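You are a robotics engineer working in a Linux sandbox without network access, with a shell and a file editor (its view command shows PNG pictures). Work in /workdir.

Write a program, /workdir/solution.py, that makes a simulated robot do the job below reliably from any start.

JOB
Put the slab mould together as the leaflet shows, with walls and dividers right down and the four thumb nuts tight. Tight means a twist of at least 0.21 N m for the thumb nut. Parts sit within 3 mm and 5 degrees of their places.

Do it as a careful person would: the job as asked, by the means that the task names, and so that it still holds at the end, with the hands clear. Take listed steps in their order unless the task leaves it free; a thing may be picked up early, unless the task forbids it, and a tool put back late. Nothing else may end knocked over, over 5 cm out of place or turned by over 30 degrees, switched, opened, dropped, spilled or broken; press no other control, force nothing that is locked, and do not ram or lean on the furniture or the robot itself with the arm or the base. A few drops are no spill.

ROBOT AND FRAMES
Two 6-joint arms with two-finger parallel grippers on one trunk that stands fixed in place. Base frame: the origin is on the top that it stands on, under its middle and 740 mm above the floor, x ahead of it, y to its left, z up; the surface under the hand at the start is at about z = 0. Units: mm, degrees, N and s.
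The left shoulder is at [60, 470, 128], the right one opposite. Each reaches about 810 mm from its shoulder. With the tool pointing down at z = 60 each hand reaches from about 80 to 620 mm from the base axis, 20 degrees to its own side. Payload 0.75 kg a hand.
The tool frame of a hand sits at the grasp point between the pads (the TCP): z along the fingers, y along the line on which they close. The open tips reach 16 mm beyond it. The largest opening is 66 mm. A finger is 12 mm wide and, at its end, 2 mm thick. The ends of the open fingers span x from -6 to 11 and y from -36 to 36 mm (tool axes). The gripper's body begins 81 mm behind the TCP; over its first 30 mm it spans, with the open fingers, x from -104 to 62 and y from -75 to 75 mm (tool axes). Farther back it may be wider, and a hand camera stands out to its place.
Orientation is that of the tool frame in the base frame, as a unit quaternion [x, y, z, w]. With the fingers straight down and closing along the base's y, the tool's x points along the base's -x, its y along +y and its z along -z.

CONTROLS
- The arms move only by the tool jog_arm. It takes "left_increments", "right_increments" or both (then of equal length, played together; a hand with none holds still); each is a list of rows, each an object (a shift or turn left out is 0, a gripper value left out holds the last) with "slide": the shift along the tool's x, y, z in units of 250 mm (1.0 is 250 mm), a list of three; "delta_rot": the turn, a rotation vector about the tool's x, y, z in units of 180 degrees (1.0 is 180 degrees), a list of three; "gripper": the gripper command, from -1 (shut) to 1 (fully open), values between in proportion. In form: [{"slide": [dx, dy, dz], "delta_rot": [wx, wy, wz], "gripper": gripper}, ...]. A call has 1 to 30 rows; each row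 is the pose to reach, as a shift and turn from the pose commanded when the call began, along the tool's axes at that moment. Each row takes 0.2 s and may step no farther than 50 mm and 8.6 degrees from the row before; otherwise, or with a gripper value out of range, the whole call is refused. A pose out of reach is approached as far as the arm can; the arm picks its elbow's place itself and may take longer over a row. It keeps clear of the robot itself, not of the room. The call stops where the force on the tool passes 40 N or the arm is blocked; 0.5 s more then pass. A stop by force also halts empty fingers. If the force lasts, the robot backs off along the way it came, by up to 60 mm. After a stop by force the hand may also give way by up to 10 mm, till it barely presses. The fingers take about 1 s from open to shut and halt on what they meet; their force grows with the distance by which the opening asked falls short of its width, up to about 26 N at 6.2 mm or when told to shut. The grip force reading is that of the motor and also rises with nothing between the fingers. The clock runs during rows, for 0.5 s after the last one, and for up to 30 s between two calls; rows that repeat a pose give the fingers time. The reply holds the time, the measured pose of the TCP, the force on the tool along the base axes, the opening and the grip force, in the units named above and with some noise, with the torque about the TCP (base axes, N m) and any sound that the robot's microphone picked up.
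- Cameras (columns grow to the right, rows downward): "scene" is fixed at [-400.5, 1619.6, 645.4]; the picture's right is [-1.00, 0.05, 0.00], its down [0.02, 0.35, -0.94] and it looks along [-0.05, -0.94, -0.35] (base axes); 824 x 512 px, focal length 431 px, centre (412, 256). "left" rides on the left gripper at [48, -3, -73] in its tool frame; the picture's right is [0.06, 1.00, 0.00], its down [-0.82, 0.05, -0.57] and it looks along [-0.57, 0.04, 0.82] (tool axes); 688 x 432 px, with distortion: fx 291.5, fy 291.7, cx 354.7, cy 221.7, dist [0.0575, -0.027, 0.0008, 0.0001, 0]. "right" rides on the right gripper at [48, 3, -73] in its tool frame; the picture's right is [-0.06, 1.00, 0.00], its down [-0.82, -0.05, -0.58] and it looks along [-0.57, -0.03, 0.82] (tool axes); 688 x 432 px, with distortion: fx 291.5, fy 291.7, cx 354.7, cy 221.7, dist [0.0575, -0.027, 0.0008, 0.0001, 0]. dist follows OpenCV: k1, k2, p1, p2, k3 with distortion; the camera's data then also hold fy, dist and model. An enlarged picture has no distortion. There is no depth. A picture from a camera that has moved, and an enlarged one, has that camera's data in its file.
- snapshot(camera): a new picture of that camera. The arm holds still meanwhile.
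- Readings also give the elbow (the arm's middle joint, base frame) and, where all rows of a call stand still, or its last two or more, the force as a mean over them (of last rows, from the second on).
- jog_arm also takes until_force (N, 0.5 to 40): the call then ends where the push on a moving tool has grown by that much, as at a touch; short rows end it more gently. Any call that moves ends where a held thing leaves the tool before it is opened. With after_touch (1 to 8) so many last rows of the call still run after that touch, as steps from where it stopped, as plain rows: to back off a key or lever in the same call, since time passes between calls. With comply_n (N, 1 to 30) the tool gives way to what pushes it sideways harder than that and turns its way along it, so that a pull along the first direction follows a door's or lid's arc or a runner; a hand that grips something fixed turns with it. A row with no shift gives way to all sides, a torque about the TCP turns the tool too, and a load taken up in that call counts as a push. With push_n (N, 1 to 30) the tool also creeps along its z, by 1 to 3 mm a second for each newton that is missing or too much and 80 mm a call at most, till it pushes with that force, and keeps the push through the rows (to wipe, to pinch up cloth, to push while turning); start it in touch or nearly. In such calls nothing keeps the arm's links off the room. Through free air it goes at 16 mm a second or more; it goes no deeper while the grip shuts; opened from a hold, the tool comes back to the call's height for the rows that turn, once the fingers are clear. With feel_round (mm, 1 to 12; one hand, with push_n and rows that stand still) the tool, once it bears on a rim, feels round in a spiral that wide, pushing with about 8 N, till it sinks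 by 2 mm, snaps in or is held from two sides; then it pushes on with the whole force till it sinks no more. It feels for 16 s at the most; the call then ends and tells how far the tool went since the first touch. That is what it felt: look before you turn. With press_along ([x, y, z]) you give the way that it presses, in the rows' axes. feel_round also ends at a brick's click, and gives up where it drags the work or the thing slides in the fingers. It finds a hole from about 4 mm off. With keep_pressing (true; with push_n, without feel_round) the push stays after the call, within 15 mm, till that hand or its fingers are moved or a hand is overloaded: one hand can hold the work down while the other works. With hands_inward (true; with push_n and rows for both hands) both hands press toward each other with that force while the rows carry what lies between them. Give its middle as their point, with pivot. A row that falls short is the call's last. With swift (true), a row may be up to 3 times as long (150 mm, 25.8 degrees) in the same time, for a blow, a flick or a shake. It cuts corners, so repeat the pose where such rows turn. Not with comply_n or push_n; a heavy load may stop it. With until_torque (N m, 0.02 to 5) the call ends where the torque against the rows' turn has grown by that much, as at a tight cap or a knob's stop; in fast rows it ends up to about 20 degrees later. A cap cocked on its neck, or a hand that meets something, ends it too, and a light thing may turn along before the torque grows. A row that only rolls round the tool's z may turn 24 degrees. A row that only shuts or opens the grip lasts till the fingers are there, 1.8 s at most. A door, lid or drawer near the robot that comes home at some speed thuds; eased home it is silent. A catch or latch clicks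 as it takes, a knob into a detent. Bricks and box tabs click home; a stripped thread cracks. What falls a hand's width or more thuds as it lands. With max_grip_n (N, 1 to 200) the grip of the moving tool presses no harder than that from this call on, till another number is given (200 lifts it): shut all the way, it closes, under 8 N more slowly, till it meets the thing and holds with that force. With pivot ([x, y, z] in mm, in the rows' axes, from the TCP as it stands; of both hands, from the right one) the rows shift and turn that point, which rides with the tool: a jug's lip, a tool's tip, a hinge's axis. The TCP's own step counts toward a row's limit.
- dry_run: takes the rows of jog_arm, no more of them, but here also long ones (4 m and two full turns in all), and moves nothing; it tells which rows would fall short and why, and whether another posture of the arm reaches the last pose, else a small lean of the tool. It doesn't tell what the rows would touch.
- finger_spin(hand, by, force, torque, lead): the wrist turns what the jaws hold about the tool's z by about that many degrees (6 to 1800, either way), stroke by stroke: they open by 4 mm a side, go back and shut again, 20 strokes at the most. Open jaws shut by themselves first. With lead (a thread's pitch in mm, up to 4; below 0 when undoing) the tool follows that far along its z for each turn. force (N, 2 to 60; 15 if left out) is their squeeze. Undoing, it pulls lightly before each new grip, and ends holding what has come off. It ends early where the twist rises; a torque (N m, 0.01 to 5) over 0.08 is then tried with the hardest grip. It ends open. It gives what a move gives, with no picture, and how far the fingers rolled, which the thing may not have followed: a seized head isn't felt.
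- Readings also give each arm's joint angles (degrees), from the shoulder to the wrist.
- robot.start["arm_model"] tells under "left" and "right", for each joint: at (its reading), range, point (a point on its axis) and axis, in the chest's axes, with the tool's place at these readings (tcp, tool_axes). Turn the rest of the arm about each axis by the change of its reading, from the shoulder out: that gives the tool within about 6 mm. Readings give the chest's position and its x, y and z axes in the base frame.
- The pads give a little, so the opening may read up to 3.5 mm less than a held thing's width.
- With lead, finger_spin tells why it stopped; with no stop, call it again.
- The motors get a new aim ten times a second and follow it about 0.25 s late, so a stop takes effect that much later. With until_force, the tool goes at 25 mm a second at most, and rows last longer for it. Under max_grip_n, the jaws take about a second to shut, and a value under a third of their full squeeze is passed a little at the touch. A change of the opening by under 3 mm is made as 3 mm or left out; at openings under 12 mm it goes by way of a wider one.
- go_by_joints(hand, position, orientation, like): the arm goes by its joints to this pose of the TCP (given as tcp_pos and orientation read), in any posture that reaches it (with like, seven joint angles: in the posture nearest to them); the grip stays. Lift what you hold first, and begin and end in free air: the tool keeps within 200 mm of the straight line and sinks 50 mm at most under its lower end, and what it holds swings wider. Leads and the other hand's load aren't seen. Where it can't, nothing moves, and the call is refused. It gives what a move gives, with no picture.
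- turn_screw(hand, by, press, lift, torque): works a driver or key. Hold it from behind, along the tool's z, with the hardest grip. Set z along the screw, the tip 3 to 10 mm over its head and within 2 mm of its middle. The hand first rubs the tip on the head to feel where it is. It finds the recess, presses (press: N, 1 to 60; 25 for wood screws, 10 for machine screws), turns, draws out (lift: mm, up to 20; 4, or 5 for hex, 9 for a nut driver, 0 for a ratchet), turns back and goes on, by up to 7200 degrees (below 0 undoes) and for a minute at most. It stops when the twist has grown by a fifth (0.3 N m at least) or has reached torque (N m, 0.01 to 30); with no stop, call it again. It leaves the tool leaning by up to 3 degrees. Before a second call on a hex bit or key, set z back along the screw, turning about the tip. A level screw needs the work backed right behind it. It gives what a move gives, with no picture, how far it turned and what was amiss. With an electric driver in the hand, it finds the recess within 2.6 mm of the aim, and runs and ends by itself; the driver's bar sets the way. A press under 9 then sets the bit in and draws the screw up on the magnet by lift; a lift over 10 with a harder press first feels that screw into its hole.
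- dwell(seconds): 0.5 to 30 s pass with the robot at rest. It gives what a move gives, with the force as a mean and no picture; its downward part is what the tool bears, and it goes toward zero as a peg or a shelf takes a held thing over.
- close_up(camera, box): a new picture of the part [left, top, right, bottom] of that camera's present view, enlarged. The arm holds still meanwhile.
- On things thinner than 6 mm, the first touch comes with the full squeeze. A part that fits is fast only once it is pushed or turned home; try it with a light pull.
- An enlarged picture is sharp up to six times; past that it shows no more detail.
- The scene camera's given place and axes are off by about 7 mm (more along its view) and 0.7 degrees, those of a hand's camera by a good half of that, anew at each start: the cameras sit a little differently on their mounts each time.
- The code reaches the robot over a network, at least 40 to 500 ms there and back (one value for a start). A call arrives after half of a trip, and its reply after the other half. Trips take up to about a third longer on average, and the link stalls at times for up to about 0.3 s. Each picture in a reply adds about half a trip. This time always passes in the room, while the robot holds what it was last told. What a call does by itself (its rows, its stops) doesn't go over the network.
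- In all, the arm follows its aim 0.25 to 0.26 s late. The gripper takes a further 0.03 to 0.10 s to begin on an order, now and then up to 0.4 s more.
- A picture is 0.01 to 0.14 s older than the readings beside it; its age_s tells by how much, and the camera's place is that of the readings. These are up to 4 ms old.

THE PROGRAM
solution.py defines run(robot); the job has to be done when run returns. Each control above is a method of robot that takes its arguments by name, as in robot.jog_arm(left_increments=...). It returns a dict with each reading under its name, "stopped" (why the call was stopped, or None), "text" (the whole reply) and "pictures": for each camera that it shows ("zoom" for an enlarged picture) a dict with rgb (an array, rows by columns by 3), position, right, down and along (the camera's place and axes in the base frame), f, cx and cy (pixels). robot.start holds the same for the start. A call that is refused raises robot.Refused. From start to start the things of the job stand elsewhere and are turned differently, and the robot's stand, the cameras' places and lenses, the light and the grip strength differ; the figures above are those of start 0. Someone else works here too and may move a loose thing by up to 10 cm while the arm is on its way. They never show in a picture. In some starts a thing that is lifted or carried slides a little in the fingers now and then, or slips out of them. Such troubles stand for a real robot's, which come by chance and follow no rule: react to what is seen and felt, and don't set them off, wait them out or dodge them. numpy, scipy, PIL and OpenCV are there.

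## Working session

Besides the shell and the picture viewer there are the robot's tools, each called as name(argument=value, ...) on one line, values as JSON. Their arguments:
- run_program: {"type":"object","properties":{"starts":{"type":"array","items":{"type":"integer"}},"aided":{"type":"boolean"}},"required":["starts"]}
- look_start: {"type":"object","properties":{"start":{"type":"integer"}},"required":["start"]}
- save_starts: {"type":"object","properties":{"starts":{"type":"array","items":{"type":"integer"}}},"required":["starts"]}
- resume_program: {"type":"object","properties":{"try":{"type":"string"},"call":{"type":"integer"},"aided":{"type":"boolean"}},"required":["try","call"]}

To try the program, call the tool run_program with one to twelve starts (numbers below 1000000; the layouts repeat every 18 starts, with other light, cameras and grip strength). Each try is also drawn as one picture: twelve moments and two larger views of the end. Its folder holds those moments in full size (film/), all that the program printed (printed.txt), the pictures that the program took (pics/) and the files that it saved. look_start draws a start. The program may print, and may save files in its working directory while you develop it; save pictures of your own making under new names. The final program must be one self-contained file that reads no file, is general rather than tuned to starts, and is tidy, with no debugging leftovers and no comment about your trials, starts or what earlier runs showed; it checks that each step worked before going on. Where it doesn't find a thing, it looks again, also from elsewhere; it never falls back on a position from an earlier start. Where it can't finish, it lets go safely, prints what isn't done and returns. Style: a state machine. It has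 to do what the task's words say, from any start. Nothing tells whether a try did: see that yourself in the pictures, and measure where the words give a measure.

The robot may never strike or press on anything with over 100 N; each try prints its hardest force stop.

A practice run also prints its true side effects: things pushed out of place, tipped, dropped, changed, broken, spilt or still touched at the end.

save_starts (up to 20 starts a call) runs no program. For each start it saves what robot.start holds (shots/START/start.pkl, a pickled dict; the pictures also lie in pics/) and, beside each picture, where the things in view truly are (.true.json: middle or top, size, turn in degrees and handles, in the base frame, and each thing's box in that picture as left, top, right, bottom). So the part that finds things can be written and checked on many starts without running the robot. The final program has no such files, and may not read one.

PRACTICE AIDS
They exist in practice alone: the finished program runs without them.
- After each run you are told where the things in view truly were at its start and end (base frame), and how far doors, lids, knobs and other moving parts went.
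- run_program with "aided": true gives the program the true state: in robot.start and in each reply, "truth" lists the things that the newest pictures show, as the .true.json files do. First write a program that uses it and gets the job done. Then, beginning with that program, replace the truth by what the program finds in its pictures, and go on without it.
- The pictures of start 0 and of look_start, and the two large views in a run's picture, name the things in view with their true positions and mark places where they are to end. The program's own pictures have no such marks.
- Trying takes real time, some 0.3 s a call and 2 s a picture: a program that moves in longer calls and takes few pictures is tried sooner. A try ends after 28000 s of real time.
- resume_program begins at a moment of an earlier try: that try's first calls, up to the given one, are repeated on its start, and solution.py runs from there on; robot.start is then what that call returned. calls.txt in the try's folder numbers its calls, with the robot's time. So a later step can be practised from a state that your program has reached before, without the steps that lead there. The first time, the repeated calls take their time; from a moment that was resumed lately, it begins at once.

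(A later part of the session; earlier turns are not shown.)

```bash
cd /workdir && cat src/e_survey.py src/f_room.py src/g_cell.py
```

```text
# ---------------------------------------------------------------------------- finding things

CONFIRMED = 0.72
STAND_TOP = 12.0
STAND_SLOTS = dict(zip(PLATES, (-44.0, 7.0, 51.0, 91.0)))


def flattened(frame, height=0.0):
    return flat_pose(frame[0, 3], frame[1, 3], height, heading(frame[:3, 0]))


def stand_body(frame):
    body = Body(frame)
    body.parts = [(shape, pose((0, y, STAND_TOP + shape.size[2] / 2))) for shape, y in STAND_SLOTS.items()]
    return body


def best_place(views, probes, centre, span, yaws, step=10.0):
    """The pose on the table (with its score) at which marks on a thing meet the colours they expect.

    Each probe is a function of the picture, points at which it should be high and as many at
    which it should be low.
    """
    maps = [[cv2.GaussianBlur(feature(view.image), (0, 0), 2.5) for feature, _, _ in probes] for view in views]
    grid = np.arange(-span, span + 1, step)
    shifts = np.array([(centre[0] + x, centre[1] + y, 0) for x in grid for y in grid])
    best = (-np.inf, None)
    for yaw in yaws:
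        score = np.zeros(len(shifts))
        for view, view_maps in zip(views, maps):
            for feature_map, (_, high, low) in zip(view_maps, probes):
                pixels = view.project((shifts[:, None] + np.vstack([high, low]) @ turn_z(yaw).T).reshape(-1, 3))
                u, v = np.clip(pixels, 0, view.size - 1).astype(int).T
                values = np.where(view.shows(pixels), feature_map[v, u], np.nan).reshape(len(shifts), 2, -1)
                score += np.nan_to_num(np.tanh(values[:, 0] - values[:, 1])).mean(axis=1)
        if score.max() > best[0]:
            best = (score.max(), flat_pose(*shifts[score.argmax()], yaw))
    return best[0] / len(views) / len(probes), best[1]


def greenness(image):
    return np.clip(8 * (image[..., 1] - image[..., ::2].max(axis=2)) / (image[..., 1] + 20), 0, 2)


def orangeness(image):
    return np.clip(8 * ((image[..., 0] - image[..., 2]) / (image[..., 0] + 20) - 0.45), 0, 2)


def paleness(image):
    return 3 * np.log((image[..., 0] + 8) / (image[..., 2] + 8)).clip(-1, -0.05) + np.log(image[..., 0] + 8)


def plate_probe(feature, shape, y):
    """Marks on the upper edge of a plate in a stand, and next to it."""
    half, top = shape.size[0] / 2, STAND_TOP + shape.size[2]
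    along = np.linspace(10 - half, half - 10, 6)
    high = [(x, y, top - 6) for x in (*along, *along)] + [(s * (half - 8), y, top - 6) for s in (1, -1, 1, -1)]
    low = [(x, y + side, top + 14) for side in (-22, 22) for x in along]
    low += [(s * (half + beyond), y, top - 6) for beyond in (10, 20) for s in (1, -1)]
    return feature, np.array(high), np.array(low)


def base_probe():
    """Marks just inside and outside the edge of the base."""
    marks = [((x, s * 95), (0, s)) for x in np.linspace(-120, 120, 7) for s in (1, -1)]
    marks += [((s * 140, y), (s, 0)) for y in np.linspace(-75, 75, 5) for s in (1, -1)]
    edge, out = (np.array(column, float) for column in zip(*marks))
    level = np.full(len(edge), FLOOR)
    return paleness, np.c_[edge - 11 * out, level], np.c_[edge + 14 * out, level]


def leaflet_probe():
    """Marks on the leaning leaflet, and on the table before and beside it."""
    ys = np.linspace(-195, 195, 14)
    high = [(12, y, 16) for y in ys] + [(x, s * 198, 1.37 * x) for x in (15, 40) for s in (1, -1)]
    low = [(-14, y, 0) for y in ys] + [(x, s * 230, 1.37 * x) for x in (15, 40) for s in (1, -1)]
    return paleness, np.array(high), np.array(low)


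STAND_PROBES = [plate_probe(greenness, LONG_DIVIDER, STAND_SLOTS[LONG_DIVIDER]),
                plate_probe(orangeness, SHORT_DIVIDER, STAND_SLOTS[SHORT_DIVIDER])]


def calibrate_eye(arm, views):
    """Finds where the camera sits on its hand from the outlines of the open fingers."""
    fingers, found = Body(np.eye(4), finger_shape(FULL_OPENING)), []
    for view in views:
        frame, blind = view.pose, view.blind
        view.pose, view.blind = arm.eye, np.zeros_like(blind)
        fit = Fit([view], [fingers], {view: spread_of(arm.eye, 4, 0.4)}).run(54)
        found.append((fit.support(fingers), difference(view.pose, arm.eye)))
        view.pose, view.blind = frame, blind
    best = max(support for support, _ in found)
    arm.eye = nudged(arm.eye, np.median([step for support, step in found if support > best - 0.06], axis=0))
    return best > 0.75


class Sighting:
    """One picture of one body: where the camera was in the body's frame, and how surely."""

    def __init__(self, arm, view, body):
        self.arm, self.q, self.view, self.body, self.support = arm, arm.q.copy(), view, body, 0.0

    def reckoned(self):
        """The view, placed where the arm's readings put it."""
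        self.view.pose = self.arm.links.true_pose(self.q) @ self.arm.eye
        self.view.blind = self.arm.finger_cover(self.view)
        return self.view

    def match(self, shift, turn, reach):
        """Fits the camera to the picture; edges may slide along themselves, so it starts in several places."""
        view, body, self.support = self.view, self.body, -1
        for along in (0, 1.5, -1.5, 3, -3):
            view.pose = pose(along * shift * body.pose[:3, 0]) @ self.reckoned().pose
            trial = Fit([view], [body], {view: spread_of(view.pose, shift, turn)}).run(reach).run(14)
            support = trial.support(body, least=60)
            if support > self.support:
                fit, self.support, self.camera = trial, support, inv(body.pose) @ view.pose
            if support > 0.85:
                break
        floor = np.diag([0.35, 0.35, 0.35, 0.1, 0.1, 0.1]) ** 2
        self.weights = np.linalg.cholesky(inv(2 * fit.covariance + floor)).T

    def miss(self, errors, frame):
        return self.weights @ difference(self.arm.links.true_pose(self.q, errors) @ self.arm.eye, frame @ self.camera)


def calibrate(sightings):
    """Finds the arms' errors and the bodies' places on the table that explain the sightings best."""
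    sightings = [s for s in sightings if s.support > CONFIRMED]
    arms, bodies = (list(dict.fromkeys(getattr(s, key) for s in sightings)) for key in ("arm", "body"))
    if not sightings:
        return
    size = len(Linkage.ERROR_SPREAD)
    stiffness = np.concatenate([Linkage.ERROR_SPREAD ** -2] * len(arms) + [np.full(3, 1e-6)] * len(bodies))
    values = np.concatenate([arm.links.errors for arm in arms] +
                            [(*body.pose[:2, 3], heading(body.pose[:3, 0])) for body in bodies])
    for round_ in range(6):
        matrix, vector = np.diag(stiffness), -stiffness * values
        for sighting in sightings:
            own = np.r_[size * arms.index(sighting.arm) + np.arange(size),
                        size * len(arms) + 3 * bodies.index(sighting.body) + np.arange(3)]
            trials = values[own] + np.vstack([np.zeros(len(own)), 0.01 * np.eye(len(own))])
            misses = np.array([sighting.miss(v[:size], flat_pose(v[-3], v[-2], 0, v[-1])) for v in trials])
            slopes = (misses[1:] - misses[0]) * 100
            sighting.error = norm(misses[0])
            trust = 1 / (1 + (sighting.error / 4) ** 2) if round_ else 1
            matrix[np.ix_(own, own)] += trust * slopes @ slopes.T
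            vector[own] -= trust * slopes @ misses[0]
        values = values + np.linalg.solve(matrix, vector)
    for i, arm in enumerate(arms):
        arm.links.errors = values[size * i:size * (i + 1)]
    for body, (x, y, yaw) in zip(bodies, values[size * len(arms):].reshape(-1, 3)):
        body.pose = flat_pose(x, y, 0, yaw)


# ---------------------------------------------------------------------------- getting about

CRUISE = 92.0
MAST_RADIUS = 35.0


class Room:
    """What the arms have to keep clear of, and how they get from pose to pose."""

    def __init__(self, robot):
        self.arms = [Arm(robot, side) for side in ("left", "right")]
        self.arms[1].partner, self.arms[0].partner = self.arms
        self.leaflet = None

    def gap(self, balls, others=None):
        """How far these balls stay from the mast, the leaflet and the other balls."""
        centres = balls[:, :3]
        gaps = norm(centres[:, :2], axis=1) - MAST_RADIUS
        if self.leaflet is not None:
            x, y, z = apply(inv(self.leaflet), centres).T
            gaps = np.minimum(gaps, np.max([0.589 * z - 0.808 * x, abs(y) - 215, z - 270], axis=0))
        if others is not None:
            apart = norm(centres[:, None] - others[:, :3], axis=2) - others[:, 3]
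            gaps = np.minimum(gaps, apart.min(axis=1) - 10)
        return (gaps - balls[:, 3]).min()

    @staticmethod
    def lowest(balls):
        return (balls[:, 2] - balls[:, 3]).min()

    def aloft(self, arm, frame, load=None):
        """The pose straight above this one at which the arm clears all that stands on the table."""
        return raised(frame, max(CRUISE + 2 - self.lowest(arm.balls(frame, load)), 0))

    def way(self, arm, start, goal, others):
        """Poses that lead from start to goal clear of everything, or None."""
        margin = min(15, self.gap(arm.balls(start), others) - 3, self.gap(arm.balls(goal)) - 3)
        hump = arm.links.route(start, goal)
        hump = raised(hump[len(hump) // 2], 50)
        for stops in ([], [hump], [raised(start, 60), raised(goal, 60)], [arm.park]):
            if all(np.isfinite(arm.links.strain(stop)) for stop in stops):
                stops = [start, *stops, goal]
                way = [frame for a, b in zip(stops, stops[1:]) for frame in arm.links.route(a, b)]
                if all(self.gap(balls, others) > margin and self.lowest(balls) > CRUISE - 4
                       for balls in map(arm.balls, way)):
                    return way
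        return None

    def rise(self, arm):
        high = self.aloft(arm, arm.pose)
        if high[2, 3] > arm.pose[2, 3] + 1:
            arm.line(high)

    def travel(self, arm, goal, opening=None):
        """Up, across and down to the goal; the other arm makes room if it has to and is free."""
        end, other = self.aloft(arm, goal), arm.partner
        if not arm.links.allows(arm.links.joints(end), 1):
            raise Trouble(f"a pose is out of the {arm.side} arm's reach")
        self.rise(arm)
        start = self.aloft(arm, arm.pose)
        way = self.way(arm, start, end, other.balls(other.pose))
        if way is None and not other.load and norm(difference(other.pose, other.park)) > 30:
            self.travel(other, other.park)
            way = self.way(arm, start, end, other.balls(other.pose))
        if way is None:
            raise Trouble(f"the {arm.side} arm's way is blocked")
        arm.follow(way, opening)
        if end[2, 3] > goal[2, 3] + 1:
            arm.line(goal)

    def viewpoints(self, arm, target, yaw, elevation, distances, off_axis, others=None):
        """The poses at these distances from which the arm can look at a point, each with its strain."""
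        for distance in distances:
            frame = arm.viewpoint(target, yaw, elevation, distance, off_axis)
            strain = arm.links.strain(frame)
            if strain < 12:
                balls = arm.balls(frame)
                if self.lowest(balls) > CRUISE + 2 and self.gap(balls, others) > 25:
                    yield strain, frame

    def face(self, arm, target, yaw, elevation, distance, off_axis=20):
        """Brings the camera as near as it can to this bearing, elevation and distance from a point."""
        choices = []
        for turn, tilt, scale in itertools.product((0, 20, -20, 45, -45, 80, -80), (0, 12, -12), (1, 0.85, 1.2)):
            cost = (turn / 25) ** 2 + (tilt / 10) ** 2 + (scale != 1)
            found = self.viewpoints(arm, target, yaw + turn, elevation + tilt, [distance * scale], off_axis)
            choices += [(cost + strain, frame) for strain, frame in found]
        if not choices:
            raise Trouble(f"the {arm.side} arm has no place to look from")
        self.travel(arm, min(choices, key=first)[1], None if arm.load else FULL_OPENING)


# ---------------------------------------------------------------------------- the first look round

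def survey_base(room, arm, base, sightings):
    """Looks at the base from three sides, and calibrates the arm's camera and joints by it."""
    side, middle = arm.sign, np.array([270, 20 * arm.sign, FLOOR])
    own = []
    for yaw, elevation, distance in ((-65, 58, 370), (-25, 66, 300), (-110, 56, 310), (-70, 42, 320), (-45, 50, 380)):
        room.face(arm, middle, side * yaw, elevation, distance, off_axis=16)
        own.append(Sighting(arm, arm.look(), base))
        if len(own) <= 3:
            if len(own) in (1, 3):
                arm.eye = arm.nominal_eye
                calibrate_eye(arm, [sighting.view for sighting in own])
        if not any(sighting.support > CONFIRMED for sighting in sightings + own[:-1]):
            base.pose = best_place([s.reckoned() for s in own], [base_probe()], (270, 30), 170, range(0, 180, 5))[1]
        middle = apply(base.pose, Z * FLOOR)
        own[-1].match(12, 4, 60)
        calibrate(sightings + own)
        if len(own) >= 3:
            for sighting in own:
                sighting.match(4, 1, 24)
            if sum(sighting.support > CONFIRMED for sighting in own) >= 3:
                sightings += own
                return own
    raise Trouble(f"the {arm.side} hand does not see the base")


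def survey_stand(room, arm, sightings):
    """Finds the stand on the arm's side and takes it into the calibration."""
    side, own = arm.sign, []
    middle, facing = np.array([300, 300 * side, 40]), 90 + 90 * side
    stand = stand_body(np.eye(4))
    for yaw, elevation, distance in ((10, 75, 350), (100, 58, 290), (50, 66, 260), (-50, 66, 280), (150, 60, 320)):
        room.face(arm, middle, side * yaw, elevation, distance, off_axis=16)
        own.append(Sighting(arm, arm.look(), stand))
        views = [sighting.reckoned() for sighting in own]
        coarse = best_place(views, STAND_PROBES, (300, 300 * side), 190, facing + np.arange(-40, 41, 5))[1]
        stand.pose = best_place(views, STAND_PROBES, coarse[:2, 3], 24, heading(coarse[:3, 0]) + np.arange(-4, 5), 3)[1]
        middle = apply(stand.pose, (0, 10, 40))
        if len(own) >= 3:
            for sighting in own:
                sighting.match(8, 2, 40)
            if sum(sighting.support > CONFIRMED for sighting in own) >= 2:
                sightings += own
                return stand
    raise Trouble(f"the {arm.side} hand does not see its stand")


def survey(room):
    """Calibrates both arms; gives the pose of the base and of each arm's stand."""
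    base, sightings = Body(np.eye(4), BASE), []
    for arm in room.arms:
        room.travel(arm, arm.park, FULL_OPENING)
    stands, views = {}, []
    for arm in room.arms:
        own = survey_base(room, arm, base, sightings)
        views = [sighting.reckoned() for sighting in sightings if sighting.body is base]
        room.leaflet = best_place(views, [leaflet_probe()], base.pose[:2, 3] + (250, 0), 130, range(-12, 13, 4))[1]
        stands[arm] = survey_stand(room, arm, sightings)
        calibrate(sightings)
    for sighting in sightings:
        sighting.match(2, 0.5, 14)
    calibrate(sightings)
    return base.pose, {arm: stand.pose for arm, stand in stands.items()}


def search_for(room, arm, body, probes):
    """Looks round, from several sides, for a thing that somebody has moved."""
    old, views = body.pose, []
    for yaw, elevation, distance in ((-50, 68, 360), (-100, 58, 340), (0, 62, 340), (60, 64, 320)):
        room.face(arm, old[:3, 3] + 30 * Z, arm.sign * yaw, elevation, distance, off_axis=16)
        views.append(arm.look())
        coarse = best_place(views, probes, old[:2, 3], 140, heading(old[:3, 0]) + np.arange(-45, 46, 5))[1]
        body.pose = best_place(views, probes, coarse[:2, 3], 24, heading(coarse[:3, 0]) + np.arange(-4, 5), 3)[1]
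        fit = Fit(views, [body], {body: standing(body.pose, 6, 2)}).run(24)
        if fit.support(body, least=60) > CONFIRMED:
            return flattened(body.pose)
    raise Trouble("a thing that was moved cannot be found")


class Stand:
    """A stand and the plates that are still in it."""

    def __init__(self, frame):
        self.body = stand_body(frame)

    def pose_of(self, shape):
        return self.body.pose @ dict(self.body.parts)[shape]

    def holds(self, shape):
        return shape in dict(self.body.parts)

    def give(self, shape):
        self.body.parts = [part for part in self.body.parts if part[0] is not shape]

    def locate(self, view, shape, slack):
        """The pose of a plate as this view shows it."""
        body, old = self.body, self.body.pose
        reach = np.clip(view.span(self.pose_of(shape)[:3, 3], slack), 12, 70)
        Fit([view], [body], {body: standing(old, slack / 3, slack / 8)}).run(reach)
        plate, rest = Body(self.pose_of(shape), shape), Body(body.pose)
        rest.parts = [part for part in body.parts if part[0] is not shape]
        spread = spread_of(plate.pose, (1.5, 0.5, 0.3), (0.5, 0.2, 0.3), axes=plate.pose[:3, :3])
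        if Fit([view], [plate], {plate: spread}, [rest]).run(12).support(plate, least=25) < CONFIRMED - 0.1:
            body.pose = old
            raise Lost(f"the {shape.name} is not where it was")
        body.pose = flattened(body.pose)
        return plate.pose

    def take_back(self, shape):
        self.body.parts = [part for part in stand_body(None).parts if part[0] is shape or self.holds(part[0])]

    def search(self, room, arm):
        probes = [probe for shape, probe in zip((LONG_DIVIDER, SHORT_DIVIDER), STAND_PROBES) if self.holds(shape)]
        self.body.pose = search_for(room, arm, self.body, probes)
```

```bash
cd /workdir && cat src/h_mould.py src/i_place.py
```

```text
# ---------------------------------------------------------------------------- the mould

@dataclass(eq=False)
class Slot:
    """A part's place in the mould's frame; entries are the levels at which its foot meets something."""
    shape: Shape
    pose: np.ndarray
    entries: tuple
    half_span: float

    def ends(self, frame=None):
        """The two points of the part's foot that have to find their grooves or studs."""
        foot = [(s * self.half_span, 0, -self.shape.size[2] / 2) for s in (-1, 1)]
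        return apply(self.pose if frame is None else frame, foot)


def slot_pair(shape, x, y, yaw, entries, half_span):
    height = FLOOR + shape.size[2] / 2
    return [Slot(shape, flat_pose(s * x, s * y, height, yaw + 90 - 90 * s), entries, half_span) for s in (1, -1)]


PLATE_STEPS = (slot_pair(SIDE_WALL, 0, 75.7, 180, (STUD_TOP,), 119.4),
               slot_pair(END_WALL, 103.7, 0, 90, (WALL_TOP,), 71),
               slot_pair(LONG_DIVIDER, 0, 23, 0, (WALL_TOP,), 101),
               slot_pair(SHORT_DIVIDER, 33, 0, 90, (STUD_TOP, WALL_TOP), 71))
NUT_SLOTS = [Slot(NUT, pose((x, y, WALL_TOP + 9)), (STUD_TOP,), 0) for x, y, _ in STUDS]
HALF_TURN = flat_pose(0, 0, 0, 180)


class MouldMoved(Lost):
    """The mould is not where it was."""


class Mould:
    """The base and the parts on it; their poses are kept in the base's own frame."""

    def __init__(self, frame):
        self.pose, self.base, self.parts = frame, Body(np.eye(4), BASE), {}

    @property
    def bodies(self):
        return [self.base, *self.parts.values()]

    def target(self, slot):
        """Where a part has to go, given how the walls that take it really stand."""
        ends = slot.ends()
        for end in ends:
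            for other, body in self.parts.items():
                local = apply(inv(other.pose), end + 45 * Z)
                if other.shape in (SIDE_WALL, END_WALL) and other is not slot and all(abs(local) < other.shape.size / 2):
                    end[:2] = apply(body.pose, local)[:2]
        if not slot.half_span:
            return slot.pose
        return flat_pose(*ends.mean(axis=0)[:2], slot.pose[2, 3], heading(ends[1] - ends[0]))

    def register(self, view, blockers=(), slack=9.0):
        """Takes a view into the mould's frame by the mould's edges; the mould's own pose follows."""
        reckoned, best = view.pose, (0, None)
        for reach in (slack, 3 * slack):
            view.pose = inv(self.pose) @ reckoned
            spread = spread_of(view.pose, (reach / 3, reach / 3, 1), (0.3, 0.3, reach / 9), about=np.zeros(3))
            fit = Fit([view], self.bodies, {view: spread + spread_of(view.pose, 1, 0.2)}, blockers)
            fit.run(min(view.span(np.zeros(3), reach), 70))
            best = max(best, (fit.support(*self.bodies, least=40), view.pose), key=first)
            if best[0] > 0.8:
                break
        if best[0] < CONFIRMED - 0.1:
            view.pose = reckoned
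            raise MouldMoved("the mould is not where it was")
        view.pose = best[1]
        seen = reckoned @ inv(view.pose)
        if norm(difference(seen, self.pose)[[0, 1, 5]] * (1, 1, 2.5)) > 5:
            self.pose = flattened(seen)

    def search(self, room, arm):
        whole = Body(self.pose)
        whole.parts = [(body.parts[0][0], body.pose) for body in self.bodies]
        self.pose = search_for(room, arm, whole, [base_probe()])

    def measure(self, views, part, spread, reach, blockers=()):
        """Fits a part to views that are in the mould's frame; gives the share of its edges they confirm."""
        others = [body for body in self.bodies if body is not part]
        expected = part.pose
        reach = min(max(view.span(expected[:3, 3], reach) for view in views), 80)
        Fit(views, [part], {part: spread}, [*others, *blockers]).run(max(reach, 8))
        free = {view: spread_of(view.pose, 1.5, 0.3) for view in views}
        free.update({body: spread_of(body.pose, (0.3, 0.3, 0.03), (0.1, 0.1, 0.15)) for body in others[1:]})
        seats = {body: body.seat for body in others[1:]}
        fit = Fit(views, [*others, part], {**free, part: spread}, blockers, {**seats, part: expected})
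        return fit.refine((2.0, 1.5, 1.0)).support(part)

    def add(self, slot, part):
        """Takes a part as seated, as near to its measured pose as the play of its fit allows."""
        yaw = heading(part.pose[:3, 0])
        if slot.half_span:
            yaw += 0.7 * wrap(heading(slot.pose[:3, 0]) - yaw, 180)
        shift = np.clip(part.pose[:2, 3] - slot.pose[:2, 3], -1, 1) / 2
        part.pose = part.seat = flat_pose(*slot.pose[:2, 3] + shift, slot.pose[2, 3], yaw)
        self.parts[slot] = part


def watch_poses(room, holder, mould, slot, hands):
    """Two poses, well apart, from which the other hand sees a slot past the holder's hand."""
    watcher = holder.partner
    others = np.vstack([holder.balls(hand) for hand in hands])
    entry = slot.entries[0]
    marks = [(x + dx, y + dy, z) for x, y, _ in slot.ends() for dx in (-14, 14) for dy in (-14, 14)
             for z in (entry - 45, entry - 10, entry + 5, entry + 30)]
    marks = apply(mould.pose, marks)
    blockers = [holder.blocker(hand) for hand in hands]
    distances = (270, 320, 370) if slot.half_span else (210, 280)
    middle, choices = marks.mean(axis=0), []
    for yaw, elevation in itertools.product(range(0, 360, 15), (32, 42, 52)):
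        options = []
        for off_axis in (13, 21):
            for strain, frame in room.viewpoints(watcher, middle, yaw, elevation, distances, off_axis, others):
                lens = watcher.lens_at(frame)
                seen = lens.shows(lens.project(marks), 8) & ~hidden(marks, lens.pose[:3, 3], blockers)
                sight = middle - lens.pose[:3, 3]
                cost = 0.3 * strain + 14 * (1 - seen.mean()) + norm(sight) / 130
                options.append((cost, sight, watcher.links.joints(frame), frame))
        choices += sorted(options, key=first)[:1]
    if not choices:
        raise Trouble(f"the {watcher.side} hand has no place to watch from")

    def pair_cost(pair):
        costs, sights, joints, _ = zip(*pair)
        return sum(costs) + (max(65 - angle_between(*sights), 0) / 15) ** 2 + abs(joints[0] - joints[1]).max() / 150

    pairs = sorted(itertools.combinations_with_replacement(sorted(choices, key=first), 2), key=pair_cost)
    for (*_, near), (*_, far) in pairs[:40]:
        way = room.way(watcher, near, far, others)
        if way and len(way) < 30 and room.way(watcher, far, near, others):
            return [near, far]
    return [min(choices, key=first)[3]] * 2


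def plate_grips(shape):
    """The ways to pinch a plate at the middle of its upper edge, each with its cost."""
    for yaw, pitch in itertools.product((0, 180), (0, 10, -10, 20, -18, 32)):
        axes = hand_axes(yaw, pitch)
        pinch = turn_z(yaw) @ (pitch / 10, 0, shape.size[2] / 2 - (13 if pitch < 25 else 9))
        yield (pitch / 14) ** 2, inv(pose(pinch - axes @ PINCH, axes))


def reach_cost(room, arm, frame, load):
    """How hard it is for an arm to hold a load at this pose of the load, and high above it."""
    hand = frame @ inv(load.grip)
    cost = arm.links.strain(hand)
    if np.isfinite(cost):
        cost += arm.links.strain(room.aloft(arm, hand, load))
        cost += max(15 - room.gap(arm.links.balls(hand)), 0) ** 2 / 10
    return cost


def plan_plate(room, arm, source, slot, mould):
    """The cheapest (cost, load, turn of the plate in its slot) for taking a plate from source to slot."""
    plans = [(np.inf, None, None)]
    for cost, grip in plate_grips(slot.shape):
        load = Load(slot.shape, grip)
        cost += reach_cost(room, arm, source, load)
        for turn in (np.eye(4),) if slot.shape in (SIDE_WALL, END_WALL) else (np.eye(4), HALF_TURN):
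            plans.append((cost + reach_cost(room, arm, mould.pose @ slot.pose @ turn, load), load, turn))
    return min(plans, key=first)


def stud_cost(arm, stud):
    return max(norm(stud[:2] - arm.links.shoulder[:2]) - 535, 0) ** 2 / 100


def awkwardness(room, frame):
    """How badly the base lies for the arms: 0 if its studs and slots are easy to reach."""
    studs = apply(frame, STUDS)
    left, right = (np.array([stud_cost(arm, stud) for stud in studs]) for arm in room.arms)
    reach = right.sum() + np.sort(left - right)[:2].sum()
    mast = np.sum(np.maximum(150 - norm(studs[:, :2], axis=1), 0) ** 2) / 200
    middle = sum(max(norm(frame[:2, 3] - arm.links.shoulder[:2]) - 570, 0) ** 2 / 200 for arm in room.arms)
    return reach + mast + middle


def dragged(frame, stud, shift):
    """Where the base comes to lie when it is dragged by one stud."""
    for _ in range(4):
        lever = frame[:3, :3] @ (stud * (1, 1, 0))
        turn = np.cross(lever, shift / 4) / (lever @ lever + 90 ** 2)
        frame = nudged(frame, np.r_[shift / 4 - np.cross(turn, lever), turn / DEG])
    return frame


def plan_drag(room, frame, origin, obstacles):
    """The (arm, stud, shift) that brings the base best within reach, or None if it lies well enough."""
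    best = (awkwardness(room, frame) - 2.5, None)
    outline = np.array([(x, y, 0) for x in np.linspace(-140, 140, 9) for y in np.linspace(-95, 95, 7)])

    def crowding(place):
        points = apply(place, outline)
        gaps = [norm(points[:, :2], axis=1) - 66]
        gaps += [norm(np.maximum(abs(apply(inv(at), points)[:, :2]) - half, 0), axis=1) for at, half in obstacles]
        return np.array([gap.min() for gap in gaps])

    least_gaps = np.minimum(crowding(frame) - 1, 15)
    for stud, length, way in itertools.product(STUDS, (15, 25, 35, 45, 55), range(0, 360, 20)):
        shift = turn_z(way) @ X * length
        after, start = dragged(frame, stud, shift), apply(frame, stud)
        moved = difference(after, origin)
        cost = awkwardness(room, after) + length / 30
        if cost < best[0] and norm(moved[:3]) < 41 and abs(moved[5]) < 18 and np.all(crowding(after) >= least_gaps):
            arm = min(room.arms, key=lambda arm: norm(start[:2] - arm.links.shoulder[:2]))
            if stud_cost(arm, start) + stud_cost(arm, start + shift) < 2 and norm(start[:2]) > 110:
                best = (cost, (arm, stud, shift))
    return best[1]


# ---------------------------------------------------------------------------- setting a part in

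OUTWARD = {SIDE_WALL: 0.5, END_WALL: 0.4}


class Placement:
    """One hand sets a part into its slot while the other hand watches."""

    def __init__(self, room, mould, arm, slot, turn):
        self.room, self.mould, self.arm, self.slot, self.turn = room, mould, arm, slot, turn
        self.watcher, self.part, self.stations = arm.partner, Body(slot.pose, slot.shape), None
        self.half_height, self.measured = slot.shape.size[2] / 2, False

    @property
    def foot(self):
        """The middle of the part's foot in the tool frame."""
        return apply(self.arm.load.grip, -Z * self.half_height)

    def hand_for(self, level, outward=0.0):
        """The hand's pose that holds the part over its place with its foot at this level."""
        goal = at_height(self.mould.target(self.slot), level + self.half_height) @ pose(-Y * outward)
        return self.mould.pose @ goal @ self.turn @ inv(self.arm.load.grip)

    def miss(self):
        """Per end of the part: how far it is along and across its place, and its level."""
        target = self.mould.target(self.slot)
        ends = self.slot.ends(self.part.pose @ self.turn)
        return np.c_[((ends - self.slot.ends(target)) @ target[:3, :3])[:, :2], ends[:, 2]]

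    def plan_watch(self):
        hands = [self.hand_for(level) for level in (self.slot.entries[0] + 8, self.slot.pose[2, 3] - self.half_height)]
        hands.append(self.room.aloft(self.arm, hands[0]))
        self.stations = watch_poses(self.room, self.arm, self.mould, self.slot, hands)

    def views(self, count):
        """Pictures from the watcher's two stations (or the one where it is), in the mould's frame."""
        views = []
        for index in range(count):
            if index:
                self.stations.reverse()
            if norm(difference(self.watcher.pose, self.stations[0])) > 15:
                self.room.travel(self.watcher, self.stations[0])
            self.expect()
            corners = self.slot.shape.corners(10)
            points = [apply(self.part.pose, corners), apply(self.slot.pose, corners + np.sign(corners) * (8, 40, 0))]
            views.append(self.watcher.look(apply(self.mould.pose, np.vstack(points)), most=3.5))
            self.mould.register(views[-1], [self.part, self.hand()])
        self.expect()
        return views

    def expect(self):
        if self.arm.load:
            self.part.pose = inv(self.mould.pose) @ self.arm.pose @ self.arm.load.grip

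    def hand(self):
        return self.arm.blocker(inv(self.mould.pose) @ self.arm.pose)

    def observe(self, count):
        """Measures where the part is in the mould, and by that how it lies in the fingers."""
        views, expected = self.views(count), self.part.pose
        pinch = apply(inv(self.mould.pose) @ self.arm.pose, PINCH) if self.arm.load else expected[:3, 3]
        across = 1.5 if count > 1 or not self.measured else 0.4
        for slide, swing in ((2, 1), (5, 4), (10, 12)):
            self.part.pose = expected
            spread = spread_of(expected, (slide, across, slide), (across / 2, swing, across / 2), pinch, expected[:3, :3])
            self.support = self.mould.measure(views, self.part, spread, 3 * slide + 2 * swing, [self.hand()])
            if self.support > CONFIRMED:
                break
        else:
            raise Lost(f"the {self.slot.shape.name} is not seen where it should be")
        self.measured = True
        if self.arm.load:
            self.arm.load.grip = inv(self.arm.pose) @ self.mould.pose @ self.part.pose
        return self.miss()

    def bring(self):
        """Carries the part over its place and measures it there."""
        self.plan_watch()
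        self.room.travel(self.watcher, self.stations[0], FULL_OPENING)
        self.room.travel(self.arm, self.room.aloft(self.arm, self.hand_for(self.slot.entries[0] + 12)))
        self.observe(1)

    def aim(self):
        """Holds the part a little above its entry, measures it from two sides and lines it up."""
        arm, level = self.arm, self.slot.entries[0]
        for _ in range(3):
            hover = arm.before_dip(self.hand_for(level), self.foot, 9)
            way = difference(hover @ pose(self.foot), arm.pose @ pose(self.foot))
            if norm(way[:2]) < 3 and -5 < way[2] < 3.5 and norm(way[3:5]) < 1.2:
                break
            arm.line(*([raised(arm.pose, way[2])] if way[2] > 4 else []), hover, step=5)
            arm.relax()
            self.observe(2)
        arm.steer(self.hand_for(level), self.foot, self.slot.half_span)

    def sink(self, level):
        """Presses the part lightly past this level, wiggling it if it catches; tells whether both ends went in."""
        arm = self.arm
        for depth, radius in ((6, 0), (7, 1.5), (8, 2.5)):
            arm.line(self.hand_for(level - depth), step=2.5, free=False)
            if radius:
                arm.wiggle(apply(arm.pose, self.foot), radius, self.slot.half_span)
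            if self.observe(1)[:, 2].max() < level - 3:
                return True
        return False

    def enter(self):
        """Lowers the part into its grooves or onto its studs; tells whether it went in."""
        self.arm.dip(self.hand_for(self.slot.entries[0] - 2), self.foot)
        return all(self.sink(level) for level in self.slot.entries)

    def lower(self):
        """Lowers the part to the floor; tells whether it is right down."""
        outward = OUTWARD.get(self.slot.shape, 0)
        for push in (1.5, 5, 9):
            self.arm.line(self.hand_for(FLOOR - push, outward), step=5, free=False)
            if push > 6:
                self.arm.wiggle(apply(self.arm.pose, self.foot), 1.0, self.slot.half_span)
            if self.observe(1)[:, 2].max() < FLOOR + 1.2:
                return True
        return False

    def let_go(self):
        """Opens the fingers, draws the hand up and measures how the part stands."""
        arm = self.arm
        arm.grip(self.slot.shape.size[1] + 16)
        arm.load = None
        arm.line(self.room.aloft(arm, raised(arm.pose, 25)))
        return self.observe(2)
```

```bash
cd /workdir && cat src/k_job.py; cat dev/dbg.py dev/d_log.py dev/dv.py; cat build.sh
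```

```text
# ---------------------------------------------------------------------------- the job

class Job:
    """The state machine: each state is a method that does one step and returns the next state."""

    def __init__(self, robot):
        self.room = Room(robot)
        self.mould = self.origin = self.stands = None
        self.arm = self.slot = self.placement = None
        self.setbacks = Counter()

    def run(self):
        state = self.look_round
        while state:
            try:
                state = state()
            except Trouble as trouble:
                state = self.recover(state, trouble)

    def recover(self, state, trouble):
        """The state with which to go on after a setback."""
        print(f"Setback in {state.__name__}: {trouble}.")
        self.setbacks[self.slot] += 1
        if state == self.stop:
            return None
        if self.setbacks[self.slot] > 6:
            return self.stop
        if isinstance(trouble, Slipped):
            self.arm.load = None
            self.stands[self.arm].take_back(self.slot.shape)
            return self.pick_plate
        if isinstance(trouble, MouldMoved):
            return self.find_mould
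        if state == self.pick_plate and isinstance(trouble, Lost):
            return self.find_stand
        if self.arm and self.arm.load:
            return self.carry
        return state

    def look_round(self):
        self.origin, stands = survey(self.room)
        self.mould = Mould(self.origin)
        self.stands = {arm: Stand(frame) for arm, frame in stands.items()}
        return self.position_base

    def find_mould(self):
        free = [arm for arm in self.room.arms if not arm.load]
        for arm in self.room.arms:
            self.room.travel(arm, arm.park)
        self.mould.search(self.room, free[0])
        return self.carry if len(free) == 1 else self.position_base

    def find_stand(self):
        self.stands[self.arm].search(self.room, self.arm)
        return self.pick_plate

    def sight_mould(self, arm, point):
        """Looks at the mould near one of its points; gives the mould's pose as this arm sees it."""
        target = apply(self.mould.pose, point * (0.7, 0.7, 0) + 40 * Z)
        self.room.face(arm, target, heading(target - arm.links.shoulder), 62, 270, off_axis=17)
        view = arm.look()
        reckoned = view.pose
        self.mould.register(view)
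        self.mould.pose = flattened(reckoned @ inv(view.pose))

    def position_base(self):
        """Draws the base a little by one of its studs if it lies too far off or too near the mast."""
        room, mould = self.room, self.mould
        obstacles = [(stand.body.pose, (62, 116)) for stand in self.stands.values()]
        obstacles.append((room.leaflet @ pose(100 * X), (100, 215)))
        plan = None if mould.parts else plan_drag(room, mould.pose, self.origin, obstacles)
        if plan is None or self.setbacks[BASE] >= 2:
            return self.choose
        arm, stud, shift = plan
        self.sight_mould(arm, stud)
        pinch = apply(mould.pose, stud - 40 * Z)
        hands = [pose(pinch - axes @ PINCH, axes) for axes in (hand_axes(heading(shift) + s) for s in (90, -90))]
        hand = min(hands, key=lambda frame: arm.links.strain(frame) + max(20 - room.gap(arm.links.balls(frame)), 0))
        room.travel(arm, hand, 40)
        arm.grip(0)
        if not 2 < arm.opening < 9:
            arm.grip(40)
            raise MouldMoved("the stud is not between the fingers")
        arm.line(pose(shift + 4 * unit(shift)) @ hand, step=5, free=False)
        arm.relax()
        arm.grip(40)
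        self.setbacks[BASE] += 1
        mould.pose = dragged(mould.pose, stud, (arm.pose - hand)[:3, 3] * (1, 1, 0))
        self.sight_mould(arm, stud)
        return self.position_base

    def choose(self):
        """Takes the next part in the leaflet's order, and the arm that will set it in."""
        for pair in PLATE_STEPS:
            slots = [slot for slot in pair if slot not in self.mould.parts]
            if slots:
                shape = slots[0].shape
                arms = [arm for arm in self.room.arms if self.stands[arm].holds(shape)]
                order = min((slots, slots[::-1]), key=lambda order: sum(
                    plan_plate(self.room, arm, self.stands[arm].pose_of(shape), slot, self.mould)[0]
                    for arm, slot in zip(arms, order)))
                self.arm, self.slot = arms[0], order[0]
                return self.pick_plate
        return self.stop

    def pick_plate(self):
        room, arm, shape, stand = self.room, self.arm, self.slot.shape, self.stands[self.arm]
        plate = stand.pose_of(shape)
        cost, load, turn = plan_plate(room, arm, plate, self.slot, self.mould)
        if not np.isfinite(cost):
            raise Trouble(f"the {shape.name} or its place is out of reach")
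        room.face(arm, plate[:3, 3] + 25 * Z, heading(-(plate @ inv(load.grip))[:3, 0]), 66, 220, off_axis=16)
        plate = stand.locate(arm.look(), shape, 14)
        room.travel(arm, raised(plate @ inv(load.grip), 50), FULL_OPENING)
        plate = stand.locate(arm.look(), shape, 5)
        hand = plate @ inv(load.grip)
        arm.line(raised(hand, 28), step=5, opening=shape.size[1] + 20)
        arm.line(hand, step=7)
        arm.grip(0)
        if abs(arm.opening - shape.size[1] + 0.8) > 2:
            arm.grip(shape.size[1] + 20)
            raise Lost(f"the {shape.name} is not between the fingers")
        arm.load = Load(shape, inv(arm.pose) @ plate)
        stand.give(shape)
        self.placement = Placement(room, self.mould, arm, self.slot, turn)
        room.rise(arm)
        return self.carry

    def carry(self):
        self.placement.bring()
        return self.insert_plate

    def insert_plate(self):
        placement = self.placement
        for _ in range(4):
            placement.aim()
            if placement.enter() and placement.lower():
                return self.release_plate
        raise Trouble(f"the {self.slot.shape.name} does not go in")

    def release_plate(self):
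        miss = self.placement.let_go()
        if abs(miss[:, :2]).max() > 3 or abs(miss[:, 2] - FLOOR).max() > 2:
            raise Trouble(f"the {self.slot.shape.name} does not sit in its place")
        self.mould.add(self.slot, self.placement.part)
        print(f"A {self.slot.shape.name} is in.")
        return self.choose

    def stop(self):
        for arm in self.room.arms:
            self.room.travel(arm, arm.park)


def run(robot):
    Job(robot).run()


# ======== dev only
import os, pickle, time, traceback
np.set_printoptions(suppress=True,linewidth=200,precision=2)
_src=open('/workdir/dev/dv.py').read()
exec(_src[_src.index('def campose'):])
class Tap:
    """wraps robot: remembers clock, truth, last reply"""
    def __init__(s,r): s.r=r;s.start=r.start;s.Refused=r.Refused;s.clock=0;s.truth=r.start.get('truth');s.n=0;s.last=None;s.pic=None
    def __getattr__(s,k):
        f=getattr(s.r,k)
        def g(**a):
            r=f(**a);s.n+=1;s.clock=r.get('clock',s.clock);s.last=r
            if r.get('truth'): s.truth=r['truth']
            if r.get('pictures'): s.pic=next(iter(r['pictures'].values()))
            return r
        return g
def true_of(tap,name): return [o for o in tap.truth if o['name']==name]
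LOG=open('log.txt','w');SHOTS=[]
def log(*a): print('%4.0f'%TAP.clock,*a,file=LOG,flush=True)
fm=lambda v,p=1:' '.join('%.*f'%(p,x) for x in np.ravel(v))
def jpg(name,im): SHOTS.append(1);cv2.imwrite(f'{len(SHOTS):03d}_{TAP.clock:.0f}_{name}.jpg',im,[1,80])
_obs=Placement.observe
def _observe(self,count):
    keep=[];_v=self.views
    def vs(c): keep.extend(_v(c));return keep
    self.views=vs
    try:
        self.expect();pre=self.miss();m=_obs(self,count)
        log(f' obs{count} s{self.support:.2f}',fm(m[0]),'|',fm(m[1]),'Fz %.0f'%self.arm.force[2],'su',fm((m-pre).ravel()[[0,1,4,2,5]]))
        return m
    finally:
        del self.views
        for v in keep: jpg('o',draw(v,[self.part,*self.mould.bodies],[self.part,*self.mould.bodies,self.hand()]))
Placement.observe=_observe
_reg=Mould.register
def _register(self,view,blockers=(),*a,**k):
    try: return _reg(self,view,blockers,*a,**k)
    except Trouble:
        w=view.pose;view.pose=inv(self.pose)@w;jpg('regfail',draw(view,self.bodies,[*self.bodies,*blockers]));view.pose=w;raise
Mould.register=_register
_loc=Stand.locate
def _locate(self,view,shape,slack):
    try:
        p=_loc(self,view,shape,slack);jpg('stand',draw(view,[Body(p,shape)]));return p
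    except Trouble: jpg('standfail',draw(view,[self.body]));raise
Stand.locate=_locate
_steer=Arm.steer
def steer(self,goal,point,lever,**k):
    n=TAP.n;_steer(self,goal,point,lever,**k)
    S=self.slopes(point)[:,[0,1,4,5]];w=difference(goal@pose(point),self.pose@pose(point))[[0,1,2,5]];st=np.linalg.solve(S,w);st[1]=0
    log(' steer',fm(S@st*(1,1,0,lever*DEG),2),'h %.1f'%-w[2],'in',TAP.n-n)
Arm.steer=steer
_wig=Arm.wiggle
def wiggle(self,p,r,l): log(' wiggle',r);STAT['wiggle']+=1;_wig(self,p,r,l)
Arm.wiggle=wiggle
STAT=Counter();CUR=['']
_res=Arm.resume
def resume(self,r):
    if r.get('stopped') or 'reach' in r['text']: log(' STOP',self.side,r.get('stopped'),fm(self.pose[:3,3],0),[l for l in r['text'].split('\n') if 'reach' in l])
    _res(self,r)
Arm.resume=resume
def _run(self,state=None):
    state=state or self.look_round
    while state:
        log('==',state.__name__,self.arm.side if self.arm else '',self.slot.shape.name if self.slot else '','call',TAP.n)
        try: state=state()
        except Trouble as t:
            log('TROUBLE',repr(t),[f'{f.name}:{f.lineno}' for f in traceback.extract_tb(t.__traceback__)][1:]);state=self.recover(state,t)
        if state and not any(a.load for a in self.room.arms) and state.__name__=='choose': save(self)
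Job.run=_run
def save(job):
    M=job.mould;slots=[s for p in PLATE_STEPS for s in p]+NUT_SLOTS
    pickle.dump(dict(start={k:v for k,v in START.items()},arms=[{k:getattr(a,k) for k in('aim','rest_lag','eye')}|{'errors':a.links.errors} for a in job.room.arms],leaflet=job.room.leaflet,origin=job.origin,mould=M.pose,
      parts={slots.index(s):b.pose for s,b in M.parts.items()},stands=[(job.stands[a].body.pose,[PLATES.index(p[0]) for p in job.stands[a].body.parts]) for a in job.room.arms]),open(f'state_{TAP.n}.pkl','wb'))
def restore(robot,path):
    global TAP,START
    d=pickle.load(open(path,'rb'));now=robot.start;START=d['start'];TAP=Tap(robot);TAP.start=START;job=Job(TAP);TAP.clock=now.get('clock',0)
    slots=[s for p in PLATE_STEPS for s in p]+NUT_SLOTS;job.stands={}
    for a,e,(T,left) in zip(job.room.arms,d['arms'],d['stands']):
        a.aim,a.rest_lag,a.eye,a.links.errors=e['aim'],e['rest_lag'],e['eye'],e['errors'];a.take(TAP.dwell(seconds=.5));job.stands[a]=Stand(T)
        for i,s in enumerate(PLATES):
            if i not in left: job.stands[a].give(s)
    job.room.leaflet,job.origin,job.mould=d['leaflet'],d['origin'],Mould(d['mould'])
    for i,T in d['parts'].items(): job.mould.parts[slots[i]]=Body(T,slots[i].shape)
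    return job
def run(robot):
    global TAP,START
    START=robot.start;TAP=Tap(robot);Job(TAP).run();print(dict(STAT),'cpu %.0f'%time.process_time())
import os
os.environ['OPENBLAS_NUM_THREADS']='1'
import glob,pickle,time,sys
for _f in sorted(glob.glob('/workdir/src/*.py')): exec(compile(open(_f).read(),_f,'exec'))
np.set_printoptions(suppress=True,linewidth=200,precision=2)
def campose(p):
    U,_,V=np.linalg.svd(np.array([p['right'],p['down'],p['along']]).T);return pose(p['position'],U@V)
def draw(view,bodies,scene=None,scale=1,flip=True):
    im=np.clip(view.image[...,::-1],0,255).astype(np.uint8).copy()
    im[view.blind>0]=im[view.blind>0]//2+np.array([50,0,50],np.uint8)
    im=cv2.resize(im,None,fx=scale,fy=scale,interpolation=cv2.INTER_CUBIC)
    for b in bodies:
        t=Trace(view,b,scene or bodies,4,5)
        if not t.count: continue
        o,w=t.peaks();ok=((abs(o)<0.6+t.spread[:,None])&(w>0.25)).any(1)
        for p,k in zip(t.pixels,ok): cv2.circle(im,tuple(((p+.5)*scale*16-8).astype(int)),14,(0,255,255) if k else (0,0,255),-1,cv2.LINE_AA,4)
    return im[::-1,::-1].copy() if flip else im
def sheet(ims,out,cols=2,w=None,labels=None):
    if w: ims=[cv2.resize(i,(w,int(i.shape[0]*w/i.shape[1])),interpolation=cv2.INTER_AREA) for i in ims]
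    h=max(i.shape[0] for i in ims);w=max(i.shape[1] for i in ims)
    M=np.zeros(((len(ims)+cols-1)//cols*h,cols*w,3),np.uint8)
    for k,i in enumerate(ims):
        i=i.copy()
        if labels: cv2.putText(i,str(labels[k]),(3,14),0,0.5,(0,255,0),1)
        M[k//cols*h:k//cols*h+i.shape[0],k%cols*w:k%cols*w+i.shape[1]]=i
    cv2.imwrite(out,M)
SH={s.name:s for s in PLATES}
def truth_bodies(tr):
    out={}
    for o in tr:
        c=o['centre']
        if o['name']=='mould base': out['base']=Body(flat_pose(c[0],c[1],0,o['yaw']),BASE)
    for sg,h in((1,'left'),(-1,'right')):
        ps=[o for o in tr if o['name'] in SH and o['centre'][1]*sg>0]
        if not ps: continue
        a=[o for o in ps if o['name']=='side wall'][0]
        b=Body(flat_pose(*a['centre'][:2],0,a['yaw']))
        b.parts=[(s,pose((0,y,12+s.size[2]/2))) for s,y in zip(PLATES,(0,51,95,135))];out[h]=b
    return out
#!/bin/bash
# build.sh [dev tail files...] : concatenates src (+ dev tails) into solution.py
cd /workdir; cat src/*.py "$@" > solution.py; python3 -c "import ast;ast.parse(open('solution.py').read())" && wc -l solution.py
```

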